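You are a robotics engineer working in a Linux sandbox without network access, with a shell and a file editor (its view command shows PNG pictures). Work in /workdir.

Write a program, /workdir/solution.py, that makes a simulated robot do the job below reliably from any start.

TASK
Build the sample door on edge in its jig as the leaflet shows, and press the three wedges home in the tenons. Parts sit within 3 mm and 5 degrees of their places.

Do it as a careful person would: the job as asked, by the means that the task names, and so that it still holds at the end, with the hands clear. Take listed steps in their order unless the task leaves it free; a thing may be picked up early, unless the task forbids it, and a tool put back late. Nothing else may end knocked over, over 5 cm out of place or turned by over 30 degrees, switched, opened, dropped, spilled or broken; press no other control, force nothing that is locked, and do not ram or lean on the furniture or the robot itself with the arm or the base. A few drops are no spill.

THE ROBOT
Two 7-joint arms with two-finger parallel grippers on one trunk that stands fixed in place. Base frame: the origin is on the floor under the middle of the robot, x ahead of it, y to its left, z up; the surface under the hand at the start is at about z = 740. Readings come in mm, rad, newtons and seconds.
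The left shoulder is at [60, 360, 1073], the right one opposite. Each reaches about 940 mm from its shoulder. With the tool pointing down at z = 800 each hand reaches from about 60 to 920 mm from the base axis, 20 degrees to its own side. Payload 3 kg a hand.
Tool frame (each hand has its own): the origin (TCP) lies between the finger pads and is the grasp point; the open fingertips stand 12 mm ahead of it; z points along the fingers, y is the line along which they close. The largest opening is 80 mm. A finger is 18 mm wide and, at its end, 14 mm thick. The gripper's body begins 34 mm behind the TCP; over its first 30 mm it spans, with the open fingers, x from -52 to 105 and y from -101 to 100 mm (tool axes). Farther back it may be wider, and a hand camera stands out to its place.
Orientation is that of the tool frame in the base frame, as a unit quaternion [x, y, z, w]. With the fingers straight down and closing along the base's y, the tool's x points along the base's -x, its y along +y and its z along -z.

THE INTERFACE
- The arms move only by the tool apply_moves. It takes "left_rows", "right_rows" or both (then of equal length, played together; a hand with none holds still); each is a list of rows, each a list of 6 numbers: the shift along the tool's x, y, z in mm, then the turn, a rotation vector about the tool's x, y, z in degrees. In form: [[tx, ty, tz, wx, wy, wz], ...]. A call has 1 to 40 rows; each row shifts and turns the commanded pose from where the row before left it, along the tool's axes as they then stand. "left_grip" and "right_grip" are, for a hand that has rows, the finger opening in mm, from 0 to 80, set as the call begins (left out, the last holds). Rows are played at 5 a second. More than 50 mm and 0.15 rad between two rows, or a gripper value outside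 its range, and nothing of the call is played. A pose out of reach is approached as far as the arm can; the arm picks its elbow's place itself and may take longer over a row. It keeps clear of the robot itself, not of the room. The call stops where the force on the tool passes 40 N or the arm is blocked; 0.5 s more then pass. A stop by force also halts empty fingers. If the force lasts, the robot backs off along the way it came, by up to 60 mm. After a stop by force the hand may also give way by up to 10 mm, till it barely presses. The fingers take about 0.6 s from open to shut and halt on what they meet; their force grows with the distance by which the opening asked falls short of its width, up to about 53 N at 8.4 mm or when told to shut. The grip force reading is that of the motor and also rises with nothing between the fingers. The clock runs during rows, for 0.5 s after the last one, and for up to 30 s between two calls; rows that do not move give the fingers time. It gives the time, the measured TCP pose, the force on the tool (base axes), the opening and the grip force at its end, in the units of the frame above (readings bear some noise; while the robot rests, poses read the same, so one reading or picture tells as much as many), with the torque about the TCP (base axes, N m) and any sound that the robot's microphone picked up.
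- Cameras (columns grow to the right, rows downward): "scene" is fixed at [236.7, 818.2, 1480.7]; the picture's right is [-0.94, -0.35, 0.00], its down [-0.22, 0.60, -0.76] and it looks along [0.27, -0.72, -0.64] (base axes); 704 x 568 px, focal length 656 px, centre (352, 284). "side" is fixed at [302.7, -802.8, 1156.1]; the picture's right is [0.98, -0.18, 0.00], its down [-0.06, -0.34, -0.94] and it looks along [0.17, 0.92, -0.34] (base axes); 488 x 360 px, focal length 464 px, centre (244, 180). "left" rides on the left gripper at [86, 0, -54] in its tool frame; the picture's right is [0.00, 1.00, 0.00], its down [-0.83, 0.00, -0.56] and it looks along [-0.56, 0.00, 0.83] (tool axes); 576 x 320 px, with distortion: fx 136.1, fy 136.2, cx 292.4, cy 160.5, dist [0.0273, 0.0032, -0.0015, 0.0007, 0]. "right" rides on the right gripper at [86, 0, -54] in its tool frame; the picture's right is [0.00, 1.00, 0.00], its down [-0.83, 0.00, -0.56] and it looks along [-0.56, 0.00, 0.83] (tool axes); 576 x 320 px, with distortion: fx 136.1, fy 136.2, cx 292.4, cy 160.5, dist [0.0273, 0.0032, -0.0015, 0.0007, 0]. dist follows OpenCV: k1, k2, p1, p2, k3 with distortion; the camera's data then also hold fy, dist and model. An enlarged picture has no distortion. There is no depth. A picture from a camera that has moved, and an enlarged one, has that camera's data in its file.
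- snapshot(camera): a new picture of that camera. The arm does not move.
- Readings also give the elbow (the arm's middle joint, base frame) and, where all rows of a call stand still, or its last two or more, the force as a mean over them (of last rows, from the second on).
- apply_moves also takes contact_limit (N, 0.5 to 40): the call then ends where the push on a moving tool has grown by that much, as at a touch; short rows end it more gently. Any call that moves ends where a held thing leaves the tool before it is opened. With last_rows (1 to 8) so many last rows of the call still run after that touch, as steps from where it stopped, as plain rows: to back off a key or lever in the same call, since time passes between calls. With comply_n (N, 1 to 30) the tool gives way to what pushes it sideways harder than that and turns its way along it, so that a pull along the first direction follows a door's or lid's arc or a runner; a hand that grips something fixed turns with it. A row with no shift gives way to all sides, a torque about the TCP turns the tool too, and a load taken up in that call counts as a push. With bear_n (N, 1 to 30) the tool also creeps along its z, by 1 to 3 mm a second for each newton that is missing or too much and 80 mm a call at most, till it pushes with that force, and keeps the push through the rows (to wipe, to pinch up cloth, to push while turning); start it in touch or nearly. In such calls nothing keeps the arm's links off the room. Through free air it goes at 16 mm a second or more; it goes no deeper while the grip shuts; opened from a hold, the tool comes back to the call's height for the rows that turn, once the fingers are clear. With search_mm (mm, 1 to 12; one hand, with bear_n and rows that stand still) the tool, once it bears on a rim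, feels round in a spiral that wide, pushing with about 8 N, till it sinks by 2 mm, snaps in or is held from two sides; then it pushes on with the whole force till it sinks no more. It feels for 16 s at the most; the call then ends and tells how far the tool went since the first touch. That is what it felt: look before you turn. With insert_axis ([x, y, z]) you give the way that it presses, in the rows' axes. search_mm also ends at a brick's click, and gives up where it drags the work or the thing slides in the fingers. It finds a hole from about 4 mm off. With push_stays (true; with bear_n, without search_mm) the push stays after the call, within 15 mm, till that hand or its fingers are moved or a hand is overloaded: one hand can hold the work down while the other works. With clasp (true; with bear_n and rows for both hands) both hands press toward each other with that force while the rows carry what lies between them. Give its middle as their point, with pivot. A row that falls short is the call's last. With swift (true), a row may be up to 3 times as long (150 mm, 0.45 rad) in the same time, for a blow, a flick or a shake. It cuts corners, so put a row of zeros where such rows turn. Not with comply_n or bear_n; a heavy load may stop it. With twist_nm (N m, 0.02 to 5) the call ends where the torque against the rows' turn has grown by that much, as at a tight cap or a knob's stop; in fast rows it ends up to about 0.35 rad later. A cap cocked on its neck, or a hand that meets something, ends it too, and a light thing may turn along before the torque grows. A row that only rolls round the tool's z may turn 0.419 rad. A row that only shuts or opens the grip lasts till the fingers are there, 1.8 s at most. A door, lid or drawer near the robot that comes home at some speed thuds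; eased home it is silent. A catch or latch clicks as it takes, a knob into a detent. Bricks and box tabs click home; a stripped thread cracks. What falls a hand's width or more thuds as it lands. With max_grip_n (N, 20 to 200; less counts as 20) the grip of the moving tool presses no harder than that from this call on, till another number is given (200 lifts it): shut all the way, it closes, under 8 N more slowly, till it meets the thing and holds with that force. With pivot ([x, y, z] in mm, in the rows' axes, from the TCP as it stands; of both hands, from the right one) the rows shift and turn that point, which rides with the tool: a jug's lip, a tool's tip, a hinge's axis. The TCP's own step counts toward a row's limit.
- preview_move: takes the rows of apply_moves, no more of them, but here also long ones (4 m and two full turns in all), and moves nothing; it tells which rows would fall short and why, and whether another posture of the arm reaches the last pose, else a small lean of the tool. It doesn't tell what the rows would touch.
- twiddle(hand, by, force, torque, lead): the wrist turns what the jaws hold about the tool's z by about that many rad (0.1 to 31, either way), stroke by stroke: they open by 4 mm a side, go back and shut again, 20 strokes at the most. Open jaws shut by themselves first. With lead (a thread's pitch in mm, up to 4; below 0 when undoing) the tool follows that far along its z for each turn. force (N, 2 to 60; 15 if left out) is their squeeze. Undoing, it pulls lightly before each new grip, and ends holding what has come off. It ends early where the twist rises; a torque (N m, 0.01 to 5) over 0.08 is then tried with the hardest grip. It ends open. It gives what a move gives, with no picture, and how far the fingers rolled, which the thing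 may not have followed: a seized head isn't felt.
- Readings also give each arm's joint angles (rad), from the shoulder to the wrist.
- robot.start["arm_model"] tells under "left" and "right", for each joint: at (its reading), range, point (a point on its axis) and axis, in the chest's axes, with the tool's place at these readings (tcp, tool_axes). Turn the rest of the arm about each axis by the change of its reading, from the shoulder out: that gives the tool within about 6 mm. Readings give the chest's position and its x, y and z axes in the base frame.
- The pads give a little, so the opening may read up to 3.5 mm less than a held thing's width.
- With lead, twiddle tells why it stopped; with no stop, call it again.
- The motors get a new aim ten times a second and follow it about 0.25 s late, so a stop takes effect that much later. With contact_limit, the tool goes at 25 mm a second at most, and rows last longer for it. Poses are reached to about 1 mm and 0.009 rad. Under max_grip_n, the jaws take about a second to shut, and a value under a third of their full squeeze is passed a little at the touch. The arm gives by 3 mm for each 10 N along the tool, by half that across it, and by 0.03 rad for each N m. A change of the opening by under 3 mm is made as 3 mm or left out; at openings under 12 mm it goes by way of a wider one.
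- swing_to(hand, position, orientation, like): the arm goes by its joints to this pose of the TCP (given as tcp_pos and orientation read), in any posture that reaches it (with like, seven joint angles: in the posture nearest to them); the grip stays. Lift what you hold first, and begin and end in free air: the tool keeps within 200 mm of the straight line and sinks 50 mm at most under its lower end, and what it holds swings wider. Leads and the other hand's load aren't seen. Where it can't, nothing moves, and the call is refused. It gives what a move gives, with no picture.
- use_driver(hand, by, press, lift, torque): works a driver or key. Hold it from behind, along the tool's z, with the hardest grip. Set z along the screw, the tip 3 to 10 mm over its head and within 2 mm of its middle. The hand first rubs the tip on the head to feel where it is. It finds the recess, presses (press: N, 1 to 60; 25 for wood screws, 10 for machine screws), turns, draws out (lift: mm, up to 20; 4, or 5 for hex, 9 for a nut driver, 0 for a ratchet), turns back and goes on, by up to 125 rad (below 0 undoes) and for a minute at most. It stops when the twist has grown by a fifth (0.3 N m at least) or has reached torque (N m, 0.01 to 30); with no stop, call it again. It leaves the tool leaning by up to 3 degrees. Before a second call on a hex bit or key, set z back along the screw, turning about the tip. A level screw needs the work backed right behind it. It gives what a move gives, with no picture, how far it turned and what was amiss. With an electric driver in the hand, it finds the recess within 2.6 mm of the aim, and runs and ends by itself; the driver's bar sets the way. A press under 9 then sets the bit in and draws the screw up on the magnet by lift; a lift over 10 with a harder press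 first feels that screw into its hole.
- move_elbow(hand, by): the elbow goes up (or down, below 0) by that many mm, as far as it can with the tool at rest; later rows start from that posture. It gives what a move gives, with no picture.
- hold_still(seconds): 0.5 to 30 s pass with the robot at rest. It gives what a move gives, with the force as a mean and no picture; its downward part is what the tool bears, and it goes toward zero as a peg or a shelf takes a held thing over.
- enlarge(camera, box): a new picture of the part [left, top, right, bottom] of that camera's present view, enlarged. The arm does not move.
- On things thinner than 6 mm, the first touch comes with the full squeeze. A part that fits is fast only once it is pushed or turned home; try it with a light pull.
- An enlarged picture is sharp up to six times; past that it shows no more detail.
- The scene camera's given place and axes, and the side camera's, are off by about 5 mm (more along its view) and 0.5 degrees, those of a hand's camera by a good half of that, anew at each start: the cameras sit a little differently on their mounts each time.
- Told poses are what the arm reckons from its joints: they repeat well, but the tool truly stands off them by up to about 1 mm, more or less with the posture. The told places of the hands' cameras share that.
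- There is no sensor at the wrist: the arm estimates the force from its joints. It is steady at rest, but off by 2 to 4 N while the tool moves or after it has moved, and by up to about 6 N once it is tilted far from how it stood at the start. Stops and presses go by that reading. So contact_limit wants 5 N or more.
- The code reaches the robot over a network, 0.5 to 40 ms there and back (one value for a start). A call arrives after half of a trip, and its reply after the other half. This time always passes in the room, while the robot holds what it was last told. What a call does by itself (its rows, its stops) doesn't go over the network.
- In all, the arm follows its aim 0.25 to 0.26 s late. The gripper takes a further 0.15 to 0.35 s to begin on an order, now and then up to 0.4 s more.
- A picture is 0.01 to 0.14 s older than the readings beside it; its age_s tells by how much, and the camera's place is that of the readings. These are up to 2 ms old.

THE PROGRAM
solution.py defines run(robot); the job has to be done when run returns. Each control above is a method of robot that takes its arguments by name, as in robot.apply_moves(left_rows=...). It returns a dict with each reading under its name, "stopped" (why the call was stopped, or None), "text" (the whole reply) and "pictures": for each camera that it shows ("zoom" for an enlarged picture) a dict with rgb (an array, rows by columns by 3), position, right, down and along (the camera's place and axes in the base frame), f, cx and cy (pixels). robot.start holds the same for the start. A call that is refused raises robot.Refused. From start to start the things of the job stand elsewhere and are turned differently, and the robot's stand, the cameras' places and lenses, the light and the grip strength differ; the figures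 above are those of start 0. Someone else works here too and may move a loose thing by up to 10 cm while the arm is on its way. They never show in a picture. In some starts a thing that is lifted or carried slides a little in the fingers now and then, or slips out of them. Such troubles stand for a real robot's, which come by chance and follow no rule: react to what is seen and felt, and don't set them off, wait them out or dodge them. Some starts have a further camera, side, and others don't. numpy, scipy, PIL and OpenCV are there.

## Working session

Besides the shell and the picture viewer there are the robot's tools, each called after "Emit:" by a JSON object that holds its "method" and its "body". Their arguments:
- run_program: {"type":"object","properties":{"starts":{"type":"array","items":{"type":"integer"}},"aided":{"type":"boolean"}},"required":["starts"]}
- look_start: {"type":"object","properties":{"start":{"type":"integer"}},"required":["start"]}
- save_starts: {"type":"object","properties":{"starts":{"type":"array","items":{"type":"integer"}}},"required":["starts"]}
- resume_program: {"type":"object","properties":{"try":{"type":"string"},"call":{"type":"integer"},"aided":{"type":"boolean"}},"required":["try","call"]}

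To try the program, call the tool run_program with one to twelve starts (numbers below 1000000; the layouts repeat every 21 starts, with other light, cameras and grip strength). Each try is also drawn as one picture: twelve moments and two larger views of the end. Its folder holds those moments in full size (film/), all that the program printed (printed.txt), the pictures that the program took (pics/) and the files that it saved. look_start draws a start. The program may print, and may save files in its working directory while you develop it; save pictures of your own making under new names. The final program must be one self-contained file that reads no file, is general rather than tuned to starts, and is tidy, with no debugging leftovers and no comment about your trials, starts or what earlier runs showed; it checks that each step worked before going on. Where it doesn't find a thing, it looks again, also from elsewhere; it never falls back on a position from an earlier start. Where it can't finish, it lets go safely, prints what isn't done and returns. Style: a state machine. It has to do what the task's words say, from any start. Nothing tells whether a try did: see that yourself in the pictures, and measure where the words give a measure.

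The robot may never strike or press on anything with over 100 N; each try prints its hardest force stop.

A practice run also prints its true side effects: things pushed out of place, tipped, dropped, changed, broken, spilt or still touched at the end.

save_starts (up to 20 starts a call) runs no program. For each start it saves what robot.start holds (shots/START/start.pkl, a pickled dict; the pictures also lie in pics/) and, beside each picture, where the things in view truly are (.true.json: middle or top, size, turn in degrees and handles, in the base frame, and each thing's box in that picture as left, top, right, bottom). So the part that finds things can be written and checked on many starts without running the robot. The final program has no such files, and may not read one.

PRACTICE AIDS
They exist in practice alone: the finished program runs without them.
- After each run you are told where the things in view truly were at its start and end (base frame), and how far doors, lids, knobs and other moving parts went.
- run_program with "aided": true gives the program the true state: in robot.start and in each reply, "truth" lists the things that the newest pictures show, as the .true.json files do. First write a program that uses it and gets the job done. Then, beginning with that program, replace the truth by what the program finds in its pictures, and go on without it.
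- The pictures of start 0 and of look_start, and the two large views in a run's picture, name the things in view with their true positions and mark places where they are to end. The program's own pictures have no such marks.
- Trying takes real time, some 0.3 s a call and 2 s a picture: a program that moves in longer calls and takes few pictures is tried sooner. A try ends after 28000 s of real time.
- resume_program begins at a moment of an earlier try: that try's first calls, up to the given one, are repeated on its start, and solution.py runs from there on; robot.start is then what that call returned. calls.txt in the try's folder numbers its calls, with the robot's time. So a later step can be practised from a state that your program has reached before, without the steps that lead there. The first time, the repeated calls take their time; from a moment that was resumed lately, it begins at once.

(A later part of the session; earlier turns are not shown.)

```bash
cd /workdir && cat src/40_arm.py src/50_finding.py
```

```text
# ---------------------------------------------------------------- arms

DOWN = frame(np.diag([-1.0, 1.0, -1.0]))
READY = np.array([0.0, 0.0, 0.0, 2.1, 0.0, 1.0, 0.0])


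class Trouble(Exception):
    """A step did not go as planned."""


def rotation_errors(wanted, actual):
    return Rotation.from_matrix(wanted @ actual.transpose(0, 2, 1)).as_rotvec()


class Arm:
    """One arm: its kinematics, its latest readings and what it holds."""

    def __init__(self, name, start):
        self.name, self.side = name, 1 if name == "left" else -1
        model = start["arm_model"][name]
        chest = frame(np.transpose(start["chest axes"]), start["chest position"])
        self.zero, (self.low, self.high) = np.array(model["at"]), np.transpose(model["range"])
        self.pivots, self.axes = moved(chest, model["point"]), unit(model["axis"]) @ chest[:3, :3].T
        self.tool_zero = chest @ frame(Rotation.from_matrix(np.transpose(model["tool_axes"])).as_matrix(),
                                       model["tcp"])
        self.read(start)
        picture = start["pictures"][name]
        axes = Rotation.from_matrix(np.column_stack([picture["right"], picture["down"], picture["along"]]))
        self.mount = inverse(frame(self.tool_zero[:3, :3], self.tool[:3, 3])) @ frame(
            axes.as_matrix(), picture["position"])
        self.camera = Camera(name, picture)
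        self.held, self.grip = None, None       # the held thing and its pose in the tool frame

    def read(self, reply):
        self.tool = frame(Rotation.from_quat(reply[self.name + "_orientation"]).as_matrix(),
                          reply[self.name + "_tcp_pos"])
        self.joints = np.array(reply[self.name + "_joint angles"])
        self.opening = reply[self.name + "_gripper_width"]
        self.force = np.array(reply[self.name + "_ft_force"])

    def forward(self, joints):
        """For rows of joint angles: tool poses, and each joint's pivot and axis."""
        joints = np.atleast_2d(joints)
        axes, place = np.eye(3)[None], np.zeros((1, 3))
        pivots, directions = np.empty((2, len(joints), 7, 3))
        for i, (pivot, axis) in enumerate(zip(self.pivots, self.axes)):
            pivots[:, i], directions[:, i] = axes @ pivot + place, axes @ axis
            angle, cross = (joints[:, i] - self.zero[i])[:, None, None], np.cross(np.eye(3), axis)
            axes = axes @ (np.eye(3) + np.sin(angle) * cross + (1 - np.cos(angle)) * (cross @ cross))
            place = pivots[:, i] - axes @ pivot
        tools = np.tile(np.eye(4), (len(joints), 1, 1))
        tools[:, :3, :3], tools[:, :3, 3] = axes @ self.tool_zero[:3, :3], axes @ self.tool_zero[:3, 3] + place
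        return tools, pivots, directions

    def solve(self, tools, joints, rounds=25):
        """Joint angles for the tool poses, from the given ones on, and which poses were reached."""
        tools = np.reshape(tools, (-1, 4, 4))
        joints = np.array(np.broadcast_to(joints, (len(tools), 7)))
        for count in range(rounds + 1):
            now, pivots, axes = self.forward(joints)
            error = np.hstack([(tools[:, :3, 3] - now[:, :3, 3]) / 300,
                               rotation_errors(tools[:, :3, :3], now[:, :3, :3])])
            size = np.linalg.norm(error, axis=1, keepdims=True)
            if count == rounds:
                return joints, size[:, 0] < 0.004
            rates = np.concatenate([np.cross(axes, now[:, None, :3, 3] - pivots) / 300, axes], axis=2)
            ease = (READY - joints) * (0.15, 0, 0.15, 0, 0.05, 0, 0) * (count < rounds - 4)
            rest = error * np.minimum(1, 0.6 / np.maximum(size, 1e-9)) - (ease[:, None] @ rates)[:, 0]
            square = rates.transpose(0, 2, 1) @ rates + 0.004 * np.eye(6)
            joints = np.clip(joints + ease + (rates @ np.linalg.solve(square, rest[..., None]))[..., 0],
                             self.low, self.high)

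    def postures(self, tools):
        """An easy posture for each tool pose and its strain, which is infinite out of reach."""
        tools = np.reshape(tools, (-1, 4, 4))
        seeds = np.tile(READY, (len(tools), 1))
        wrist = tools[:, :3, 3] - 200 * tools[:, :3, 2] - self.pivots[0]
        seeds[:, 0] = np.arctan2(wrist[:, 1], wrist[:, 0]) * np.sign(self.axes[0, 2])
        now, _, axes = self.forward(seeds)
        spin = Rotation.from_matrix(tools[:, :3, :3] @ now[:, :3, :3].transpose(0, 2, 1)).as_quat()
        roll = 2 * np.arctan2((spin[:, :3] * axes[:, 6]).sum(1), spin[:, 3])
        middle = (self.low[6] + self.high[6]) / 2
        seeds[:, 6] = np.clip((roll - middle + np.pi) % (2 * np.pi) - np.pi + middle, self.low[6], self.high[6])
        joints, reached = self.solve(tools, seeds)
        return joints, np.where(reached, self.strain(joints), np.inf)

    def strain(self, joints):
        """Grows as joints near their ends or the elbow nears the stretch."""
        room = np.minimum(joints - self.low, self.high - joints)
        room[:, 3] = np.minimum(room[:, 3], joints[:, 3] - 0.55)
        cost = (np.maximum(0.5 - room, 0) ** 2).sum(1) * 12 + 0.15 * joints[:, 4] ** 2
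        return np.where(room.min(1) > 0.1, cost, np.inf)

    def link_boxes(self, pivots):
        """Boxes round the upper arm, forearm and wrist, for one posture's pivots."""
        shoulder, elbow, wrist = pivots[0], pivots[3], pivots[4]
        along = unit(wrist - elbow)
        return np.array([rod_box(shoulder, elbow, 70), rod_box(elbow - 60 * along, wrist - 150 * along, 70),
                         rod_box(wrist - 150 * along, wrist + 55 * along, 72)])

    def boxes(self):
        """Boxes round the whole arm as it stands."""
        return np.vstack([moved_boxes(self.tool, hand_boxes(self.opening)),
                          self.link_boxes(self.forward(self.joints)[1][0]), self.base_box()])

    def base_box(self):
        return rod_box(self.pivots[0] - 340 * Z, self.pivots[0] + 70 * Z, 95)

    def gaps(self, tools, obstacles, opening=None, load=None, joints=None):
        """For each tool pose, the least gap from the obstacles to the hand, its load and (with joints) the links."""
        own = hand_boxes(self.opening if opening is None else opening)
        if load is not None:
            own = np.vstack([own, load])
        tools = np.reshape(tools, (-1, 4, 4))
        boxes = [moved_boxes(tool, own) for tool in tools]
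        if joints is not None:
            boxes = [np.vstack([b, self.link_boxes(p)[1:]]) for b, p in zip(boxes, self.forward(joints)[1])]
        return box_gaps(np.vstack(boxes), obstacles).reshape(len(tools), -1).min(1)

    def load(self):
        return None if self.held is None else self.held.boxes(self.grip)

    def route(self, goal, obstacles):
        """Tool poses that lead to the goal posture clear of the obstacles, or None."""
        ends = np.array([self.joints, goal])
        tools = self.forward(ends)[0]
        needed = min(15.0, 0.85 * self.gaps(tools, obstacles, None, self.load(), ends).min())
        needed = min(needed, needed / 0.7)
        top = tools[:, 2, 3].max()
        vias = [[]]
        for height in (0, 50, 110, 180):
            for back in (0, 80, 160):
                lifted = [shift(-back, 0, top + height - tool[2, 3]) @ tool for tool in tools]
                joints, reached = self.solve(lifted, ends)
                vias += [[joints[i] for i in pick] for pick in ((0,), (1,), (0, 1)) if reached[list(pick)].all()]
        chance = np.random.default_rng(0)
        vias += [[ends[0] + chance.normal(0, 0.25, 7), ends[1] + chance.normal(0, 0.25, 7)] for _ in range(40)]
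        for via in vias:
            stops = np.clip([self.joints, *via, goal], self.low, self.high)
            joints = np.vstack([np.linspace(a, b, 2 + int(self.travel(a, b) / 12))[1:]
                                for a, b in zip(stops, stops[1:])])
            path = self.forward(joints)[0]
            if all(self.gaps(path[k::3], obstacles, None, self.load(), joints[k::3]).min() >= needed
                   for k in range(min(3, len(path)))):
                return path
        return None

    def travel(self, a, b):
        """Roughly how far the hand's corners move between two postures."""
        tools = self.forward(np.linspace(a, b, 5))[0]
        return sum(max(d, 3.5 * angle) for d, angle in map(apart, tools, tools[1:]))


# ---------------------------------------------------------------- finding things

BENCH_HEIGHT = 740.0


def plane_pixels(view, origin, step):
    """The homography from a level grid, columns along x and rows along y, to the picture."""
    back = inverse(view.pose)
    local = np.column_stack([back[:3, 0] * step, back[:3, 1] * step, moved(back, origin)])
    return np.array([[view.f, 0, view.centre[0]], [0, view.f, view.centre[1]], [0, 0, 1]]) @ local


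def on_plane(view, image, origin, step, size):
    """A one-channel image as it falls on a level grid; 0 outside the picture."""
    warp = plane_pixels(view, origin, step)
    ahead = warp[2, 0] * np.arange(size[0]) + (warp[2, 1] * np.arange(size[1]) + warp[2, 2])[:, None] > 25
    return cv2.warpPerspective(image, warp, size, flags=cv2.INTER_NEAREST | cv2.WARP_INVERSE_MAP) * ahead


def depths(view, boxes, coarse=4):
    """For each pixel, the depth at which the boxes begin."""
    size = view.size // coarse
    pixels = (np.stack(np.meshgrid(*map(np.arange, size)), -1).reshape(-1, 2) + 0.5) * coarse - 0.5
    rays = view.rays(pixels)
    depth = np.minimum(rays_into_boxes(view.pose[:3, 3], rays, boxes), 1e4) * (rays @ view.pose[:3, 2])
    depth = cv2.erode(depth.reshape(size[::-1]).astype(np.float32), np.ones((3, 3)))
    return cv2.resize(depth, tuple(view.size), interpolation=cv2.INTER_NEAREST)


def colour_share(views, colour, origin, step, size, boxes=()):
    """For each cell of a level grid, the share of the views that show the colour, and their number."""
    has, seen = np.zeros((2, size[1], size[0]), np.float32)
    for view in views:
        free = depths(view, np.vstack([view.blockers, *boxes])) > 2000
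        state = on_plane(view, np.where(free, view.mask(colour) + 1, 0).astype(np.uint8), origin, step, size)
        has += state == 3
        seen += state > 0
    return has / np.maximum(seen, 1), seen


def find_bench(views):
    """The bench's frame, from the pattern of grey fixtures on its green top, and how well it matches."""
    origin, step, size, half = np.array([-300.0, -1200.0, BENCH_HEIGHT + 18]), 5.0, (360, 480), 115
    grey = colour_share(views, "grey", origin, step, size)[0] - colour_share(views, "green", origin, step, size)[0]
    best = (-np.inf, None)
    for yaw in np.arange(-40, 41, 2):
        pattern = np.zeros((2 * half + 1,) * 2, np.float32)
        patches = [(block(-200, 120, -430, 460, 0, 0), -1)] + [
            (moved(pose, SHAPES[name].corners), 2) for name, pose in FIXTURES.items()]
        for corners, value in patches:
            cells = np.rint(moved(turn(Z, yaw), corners)[:, :2] / step + half).astype(np.int32)
            cv2.fillConvexPoly(pattern, cv2.convexHull(cells), value)
        match = cv2.filter2D(grey, -1, pattern / np.abs(pattern).sum(), borderType=cv2.BORDER_CONSTANT)
        _, score, _, (i, j) = cv2.minMaxLoc(match)
        if score > best[0]:
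            best = score, shift(origin[0] + i * step, origin[1] + j * step, BENCH_HEIGHT) @ turn(Z, yaw)
    return best[1], best[0]


def find_leaflet(views, bench):
    """The leaflet's pose, from its white foot and sides against the green top, and how well it matches."""
    across = np.linspace(-200, 200, 15)
    white = [(0.5 * z, y, z) for y in across for z in (5, 10)] + [
        (0.5 * z, y, z) for y in (-205, 205) for z in range(10, 260, 15)]
    green = [(x, y, 0) for y in across for x in (-8, -18)] + [
        (x, y, 0) for y in (-220, 220) for x in range(-10, 10, 3)]
    beside = [(0.5 * z, y, z) for y in (-218, 218) for z in range(10, 130, 8)]
    pose, spread = bench @ shift(170, -10), np.array([150.0, 200.0, 24.0])
    for _ in range(3):
        trials = [pose @ shift(x, y) @ turn(Z, yaw)
                  for x, y, yaw in itertools.product(*np.linspace(-spread, spread, 21).T)]
        stack, score = np.array(trials), np.zeros(len(trials))
        for points, colour, weight in ((white, "white", 1.0), (green, "green", 0.6), (beside, "green", 0.4)):
            points = np.array(points, float) @ stack[:, :3, :3].transpose(0, 2, 1) + stack[:, None, :3, 3]
            has, seen = np.zeros((2, len(trials)))
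            for view in views:
                pixels, depth = view.project(points)
                inside = view.holds(pixels, depth)
                has += (inside * view.coloured(colour, pixels)).sum(1)
                seen += inside.sum(1)
            score += weight * has / (seen + 5)
        pose, spread = trials[score.argmax()], spread / 4
    return pose, score.max() / 2
```

```bash
cd /workdir && cat src/60_cell.py dev/hook.py dev/dv.py
```

```text
# ---------------------------------------------------------------- the robot in its workplace

class Cell:
    """The robot, the things round it and the plain means to move and look among them."""

    def __init__(self, robot):
        self.robot, self.reply = robot, robot.start
        self.arms = [Arm(name, robot.start) for name in ("left", "right")]
        self.bench, self.things = None, []

    def other(self, arm):
        return self.arms[arm is self.arms[0]]

    def take(self, reply):
        self.reply = reply
        for arm in self.arms:
            arm.read(reply)
            if arm.held:
                arm.held.pose = arm.tool @ arm.grip
        return reply["stopped"]

    def room(self, skip=()):
        """Boxes round the furniture and round all things but the skipped and the held ones."""
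        if self.bench is None:
            return np.array([as_box(block(0, 1500, -1500, 1500, 0, BENCH_HEIGHT + 60))])
        held = [arm.held for arm in self.arms]
        return np.vstack([moved_boxes(self.bench, SURROUNDINGS)]
                         + [thing.boxes() for thing in self.things if thing not in skip and thing not in held])

    def obstacles(self, arm, skip=()):
        other = self.other(arm)
        load = [other.held.boxes()] if other.held and other.held not in (*skip, arm.held) else []
        return np.vstack([self.room(skip), other.boxes(), arm.base_box(), *load])

    # -- moving

    @staticmethod
    def rows(poses):
        twists = [to_twist(inverse(a) @ b) for a, b in zip(poses, poses[1:])]
        return [[*map(float, twist[:3]), *map(float, np.degrees(twist[3:]))] for twist in twists]

    def follow(self, arm, poses, **options):
        """Take the tool through the poses.  Returns why it stopped, or None."""
        rows = self.rows([arm.tool, *poses])
        for first in range(0, len(rows), 40):
            stopped = self.take(self.robot.apply_moves(**{arm.name + "_rows": rows[first:first + 40]}, **options))
            if stopped:
                return stopped
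        return None

    def straight(self, arm, tool, step=20.0, **options):
        return self.follow(arm, between(arm.tool, tool, step, step / 4), **options)

    def set_grip(self, arm, opening, **options):
        return self.follow(arm, [arm.tool], **{arm.name + "_grip": float(opening)}, **options)

    def travel(self, arm, tool):
        """Go round all obstacles to a pose in free air."""
        joints, strain = arm.postures(tool)
        if not np.isfinite(strain[0]):
            raise Trouble(f"the {arm.name} hand cannot reach its next place")
        path = arm.route(joints[0], self.obstacles(arm))
        if path is None and not self.other(arm).held and self.park(self.other(arm)):
            path = arm.route(joints[0], self.obstacles(arm))
        if path is None:
            raise Trouble(f"the {arm.name} hand finds no free way")
        poses = [arm.tool]
        for pose, following in zip(path, path[1:]):
            distance, angle = apart(poses[-1], following)
            if distance > (30 if arm.held else 42) or angle > 7.5 or len(poses) == 1:
                poses += between(poses[-1], pose, 45, 8)
        stopped = self.follow(arm, poses[1:] + between(poses[-1], tool, 15, 4))
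        if stopped:
            raise Trouble(f"the {arm.name} hand was stopped on its way: {stopped}")
        distance, angle = apart(arm.tool, tool)
        if distance > 8 or angle > 3:
            raise Trouble(f"the {arm.name} hand fell short of its place")
        if distance > 1.5 or angle > 0.6:
            self.straight(arm, tool)

    def park(self, arm):
        """Send an arm to its resting place.  False if it is there already."""
        rest = shift(400, 400 * arm.side, BENCH_HEIGHT + 380) @ DOWN
        if apart(arm.tool, rest)[0] < 10:
            return False
        self.travel(arm, rest)
        return True

    # -- looking

    def shoot(self, arm, points, fineness, most=4):
        """Enlarged pictures that cover the points at about that many mm a pixel."""
        camera = arm.camera
        local = moved(inverse(arm.tool @ arm.mount @ camera.pose), points)
        pixels = camera.pixels(local)
        inside = (local[:, 2] > 25) & (pixels > 0).all(1) & (pixels < camera.size * (1, 0.9)).all(1)
        if not inside.any():
            return []
        pixels, depth = pixels[inside], np.median(local[inside, 2])
        low, high = pixels.min(0) - 4, pixels.max(0) + 4
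        zoom = np.clip(depth / camera.lens[0, 0] / fineness, 1, 6)
        while True:
            counts = np.ceil((high - low) * zoom / camera.size - 0.02).astype(int)
            cells = np.unique(((pixels - low) / (high - low) * counts).astype(int), axis=0)
            if len(cells) <= most:
                break
            zoom *= 0.93
        half = camera.size / np.clip((camera.size * counts / (high - low)).min(), 1, 6) / 2
        blockers = np.vstack([moved_boxes(arm.tool, hand_boxes(arm.opening)), self.other(arm).boxes()])
        blockers = np.delete(blockers, [11, 12], 0)     # the camera itself and its stalk
        station, views = Posed(), []
        for cell in cells:
            middle = np.clip(low + (cell + 0.5) * (high - low) / counts, half, camera.size - half)
            box = np.rint([*(middle - half), *(middle + half)]).astype(int).tolist()
            views.append(View(self.robot.enlarge(camera=arm.name, box=box)["pictures"]["zoom"],
                              camera, station, blockers))
        return views

    def viewpoints(self, arm, target, eyes):
        """Tool poses with the camera at one of the eyes and the target well in its picture, and their costs."""
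        turns = np.array([(turn(Z, yaw) @ turn(Y, pitch) @ turn(X, roll) @ DOWN)[:3, :3] for yaw, pitch, roll
                          in itertools.product(range(0, 360, 20), (-30, -15, 0, 15, 30), (-20, 0, 20))])
        tools, costs = [], []
        for eye, cost in eyes:
            sight = (target - eye) @ (turns @ arm.mount[:3, :3])
            across, down = (sight[:, :2] / np.maximum(sight[:, 2:], 1)).T
            for i in np.flatnonzero((np.abs(across) < 0.7) & (down > -0.7) & (down < 0.05)):
                tools.append(frame(turns[i], eye - turns[i] @ arm.mount[:3, 3]))
                costs.append(cost + across[i] ** 2 + 2 * (down[i] + 0.3) ** 2 + 2 * (1 + turns[i, 2, 2]))
        return np.array(tools).reshape(-1, 4, 4), np.array(costs)

    def aim(self, arm, target, eyes, wanted=None, hiding=(), keep_off=()):
        """Bring the camera to the best of the eyes, [(place, cost)], from which it sees the wanted points."""
        tools, costs = self.viewpoints(arm, target, eyes)
        if not len(tools):
            return False
        joints, strain = arm.postures(tools)
        costs = costs + strain + 0.25 * np.abs(joints - arm.joints).max(1)
        obstacles, ranked = np.vstack([self.obstacles(arm), *keep_off]), []
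        hiding = np.vstack([self.other(arm).boxes(), *hiding])
        for i in np.argsort(costs)[:400]:
            if not np.isfinite(costs[i]) or len(ranked) > 2 and costs[i] > min(ranked)[0]:
                break
            if arm.gaps(tools[i], obstacles, None, arm.load(), joints[i])[0] > 22:
                hidden = 0.0
                if wanted is not None:
                    eye = (tools[i] @ arm.mount)[:3, 3]
                    boxes = np.vstack([hiding, moved_boxes(tools[i], hand_boxes(arm.opening)[:7])])
                    hidden = np.mean(rays_into_boxes(eye, unit(wanted - eye), boxes)
                                     < np.linalg.norm(wanted - eye, axis=1) - 3)
                ranked.append((costs[i] + 4 * hidden, i))
        for _, i in sorted(ranked)[:3]:
            if arm.route(joints[i], self.obstacles(arm)) is not None:
                self.travel(arm, tools[i])
                return True
        return False

    def thing(self, name):
        return next(thing for thing in self.things if thing.name == name)

    def area_points(self, area=WORK_AREA):
        low, high = area.min(0), area.max(0)
        return moved(self.bench, [(x, y, 15) for x in np.arange(low[0], high[0], 30)
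                                  for y in np.arange(low[1], high[1], 30)])

    def first_look(self):
        """Find the bench, its fixtures and the leaflet from high above."""
        ground = np.array([(x, y, BENCH_HEIGHT) for x in range(200, 1101, 50) for y in range(-700, 701, 50)])
        for arm in self.arms:
            self.straight(arm, raised(arm.tool, max(0, BENCH_HEIGHT + 400 - arm.tool[2, 3])), 35)
        views = []
        for x, y in ((420, 230), (520, 380), (330, 330)):
            for arm in self.arms:
                self.travel(arm, shift(x, y * arm.side, BENCH_HEIGHT + 400) @ DOWN)
            for arm in self.arms:
                new = self.shoot(arm, ground, 1.8, 4)
                arm.camera.balance([view.rgb for view in new])
                views += new
            bench, match = find_bench(views)
            leaflet, leaflet_match = find_leaflet(views, bench)
            note(f"bench {match:.2f} {bench[:3, 3].round()} leaflet {leaflet_match:.2f} {leaflet[:3, 3].round()}")
            if match > 0.4 and leaflet_match > 0.4:
                self.bench = bench
                self.things = [Thing(name, SHAPES[name], bench @ pose) for name, pose in FIXTURES.items()]
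                self.things.append(Thing("leaflet", SHAPES["leaflet"], leaflet))
                return views
        raise Trouble("the jig was not found")

    def survey(self):
        """Pictures of the whole work area from six places."""
        stations = {"left": (((-230, 90, 330), (-30, 40)), ((80, 380, 310), (60, 200)), ((-200, 430, 330), (-20, 330))),
                    "right": (((-20, -40, 350), (20, -20)), ((60, -300, 320), (20, -60)), ((-220, -330, 330), (-60, -200)))}
        views, area = [], self.area_points()
        for arm in self.arms:
            self.park(self.other(arm))
            for eye, target in stations[arm.name]:
                eye, target = moved(self.bench, [eye, (*target, 0)])
                eyes = [(eye + (dx, 0, dz), (abs(dx) + dz) / 100) for dx in (0, -70, 70, -140) for dz in (0, 70)]
                if self.aim(arm, target, eyes):
                    near = np.linalg.norm((area - (eye + target) / 2)[:, :2], axis=1) < 430
                    views += self.shoot(arm, area[near], 1.0, 4)
        return views

import sys,os,time,pickle,traceback
sys.path.insert(0,'/workdir'); sys.dont_write_bytecode=True
import numpy as np
np.set_printoptions(precision=2,suppress=True,linewidth=200)
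import core
LOG=open('log.txt','w'); T0=time.time(); NOW=[0,0]
def note(*a): print(f'[{NOW[1]} {NOW[0]:.0f}s r{time.time()-T0:.0f} c{time.process_time():.0f}]',*a,file=LOG,flush=True)
core.note=note
class Spy:
    def __init__(s,r): s.r=r; s.start=r.start; s.Refused=r.Refused; s.truth=r.start.get('truth')
    def __getattr__(s,k):
        def f(**kw):
            rep=getattr(s.r,k)(**kw); NOW[1]+=1
            if 'time_s' in rep: NOW[0]=rep['time_s']
            if rep.get('truth'): s.truth=rep['truth']
            extra=[l for l in rep['text'].split('\n') if not l.startswith(('time_s','left_','right_','chest','left joints','right joints'))]
            if k not in('enlarge','preview_move') and (extra or rep['stopped']): note('   >',k,rep['stopped'],extra)
            return rep
        return f
def dump(cell,name,**kw):
    r=cell.robot; rep=cell.reply; cell.robot=None; cell.reply=None
    for v in kw.values():
        if isinstance(v,list):
            for x in v:
                if hasattr(x,'masks'): x.masks={}
    pickle.dump(dict(cell=cell,**kw),open(name,'wb')); cell.robot=r; cell.reply=rep
import glob,json,os,sys,time,pickle
import numpy as np,cv2
np.set_printoptions(precision=2,suppress=True,linewidth=200)
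def load(f):
    p=json.load(open(f.replace('.png','.json'))); p['rgb']=cv2.imread(f)[...,::-1].copy(); return p
def overlay(view,tracks,s=1):
    im=cv2.resize(view.rgb,None,fx=s,fy=s,interpolation=cv2.INTER_CUBIC)
    for t in tracks:
        if t.view is view:
            uv=(view.project(moved(t.thing.pose,t.points))[0]+.5)*s-.5; su=t.support()
            for p,q in zip(uv,su):
                x,y=np.rint(p).astype(int); im[max(y-(s>1),0):y+1,max(x-1,0):x+1]=(0,255,255) if q>.4 else (255,0,255)
    return im
def grid(ims,out,nc=3):
    w=max(i.shape[1] for i in ims);h=max(i.shape[0] for i in ims)
    ims=[np.pad(i,((0,h-i.shape[0]),(0,w-i.shape[1]),(0,0))) for i in ims]
    while len(ims)%nc: ims.append(ims[0]*0)
    cv2.imwrite(out,np.vstack([np.hstack(ims[i:i+nc]) for i in range(0,len(ims),nc)])[...,::-1])
```

```bash
cd /workdir && cat build.sh && cat solution.py && cat dev/t2.py dev/mont.py && ls runs shots/0 shots/0/pics && cat runs/007_start1/log.txt && df -h . | tail -1 && du -sh runs/*
```

```text
#!/bin/bash
# ./build.sh -> core.py (library for dev) ; ./build.sh final -> solution.py
cd /workdir
cat src/*.py > core.py
if [ "$1" = final ]; then grep -v '^\s*note(' core.py > solution.py; fi
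import sys
sys.path.insert(0,'/workdir/dev')
from hook import *
def run(robot):
    c=core.Cell(Spy(robot))
    first=c.first_look()
    views=c.survey()
    note(len(first),len(views))
    dump(c,'survey.pkl',first=first,views=views)
exec(open('dev/dv.py').read())
sys.path.insert(0,'.'); from core import *
d=pickle.load(open(sys.argv[1]+'/survey.pkl','rb'))
grid([cv2.resize(v.rgb,None,fx=.6,fy=.6,interpolation=cv2.INTER_AREA) for v in d['first']+d['views']],'pics/m0.png',4)
print([round(v.f) for v in d['first']+d['views']])
import sys
from PIL import Image, ImageDraw
import os
out=sys.argv[1]; nc=int(sys.argv[2]); fs=sys.argv[3:]
ims=[Image.open(f).convert('RGB') for f in fs]
w=max(i.size[0] for i in ims);h=max(i.size[1] for i in ims)
nr=(len(ims)+nc-1)//nc
m=Image.new('RGB',(w*nc,h*nr))
for k,(i,f) in enumerate(zip(ims,fs)):
    ImageDraw.Draw(i).text((3,3),os.path.basename(f),fill=(255,255,0))
    m.paste(i,((k%nc)*w,(k//nc)*h))
m.save(out)
runs:
002_start3
003_start0
004_start0
005_start0
006_start0
007_start1
007_start8

shots/0:
pics
start.pkl

shots/0/pics:
000_left.json
000_left.png
000_left.true.json
000_right.json
000_right.png
000_right.true.json
000_scene.json
000_scene.png
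000_scene.true.json
000_side.json
000_side.png
000_side.true.json
[12 7s r11 c5] bench 0.68 [650. -35. 740.] leaflet 0.90 [779. -47. 740.]
[44 35s r34 c8] 8 24
/dev/vda        252G  1.6G   80G   2% /
8.3M	runs/002_start3
9.4M	runs/003_start0
5.3M	runs/004_start0
13M	runs/005_start0
18M	runs/006_start0
31M	runs/007_start1
30M	runs/007_start8
```

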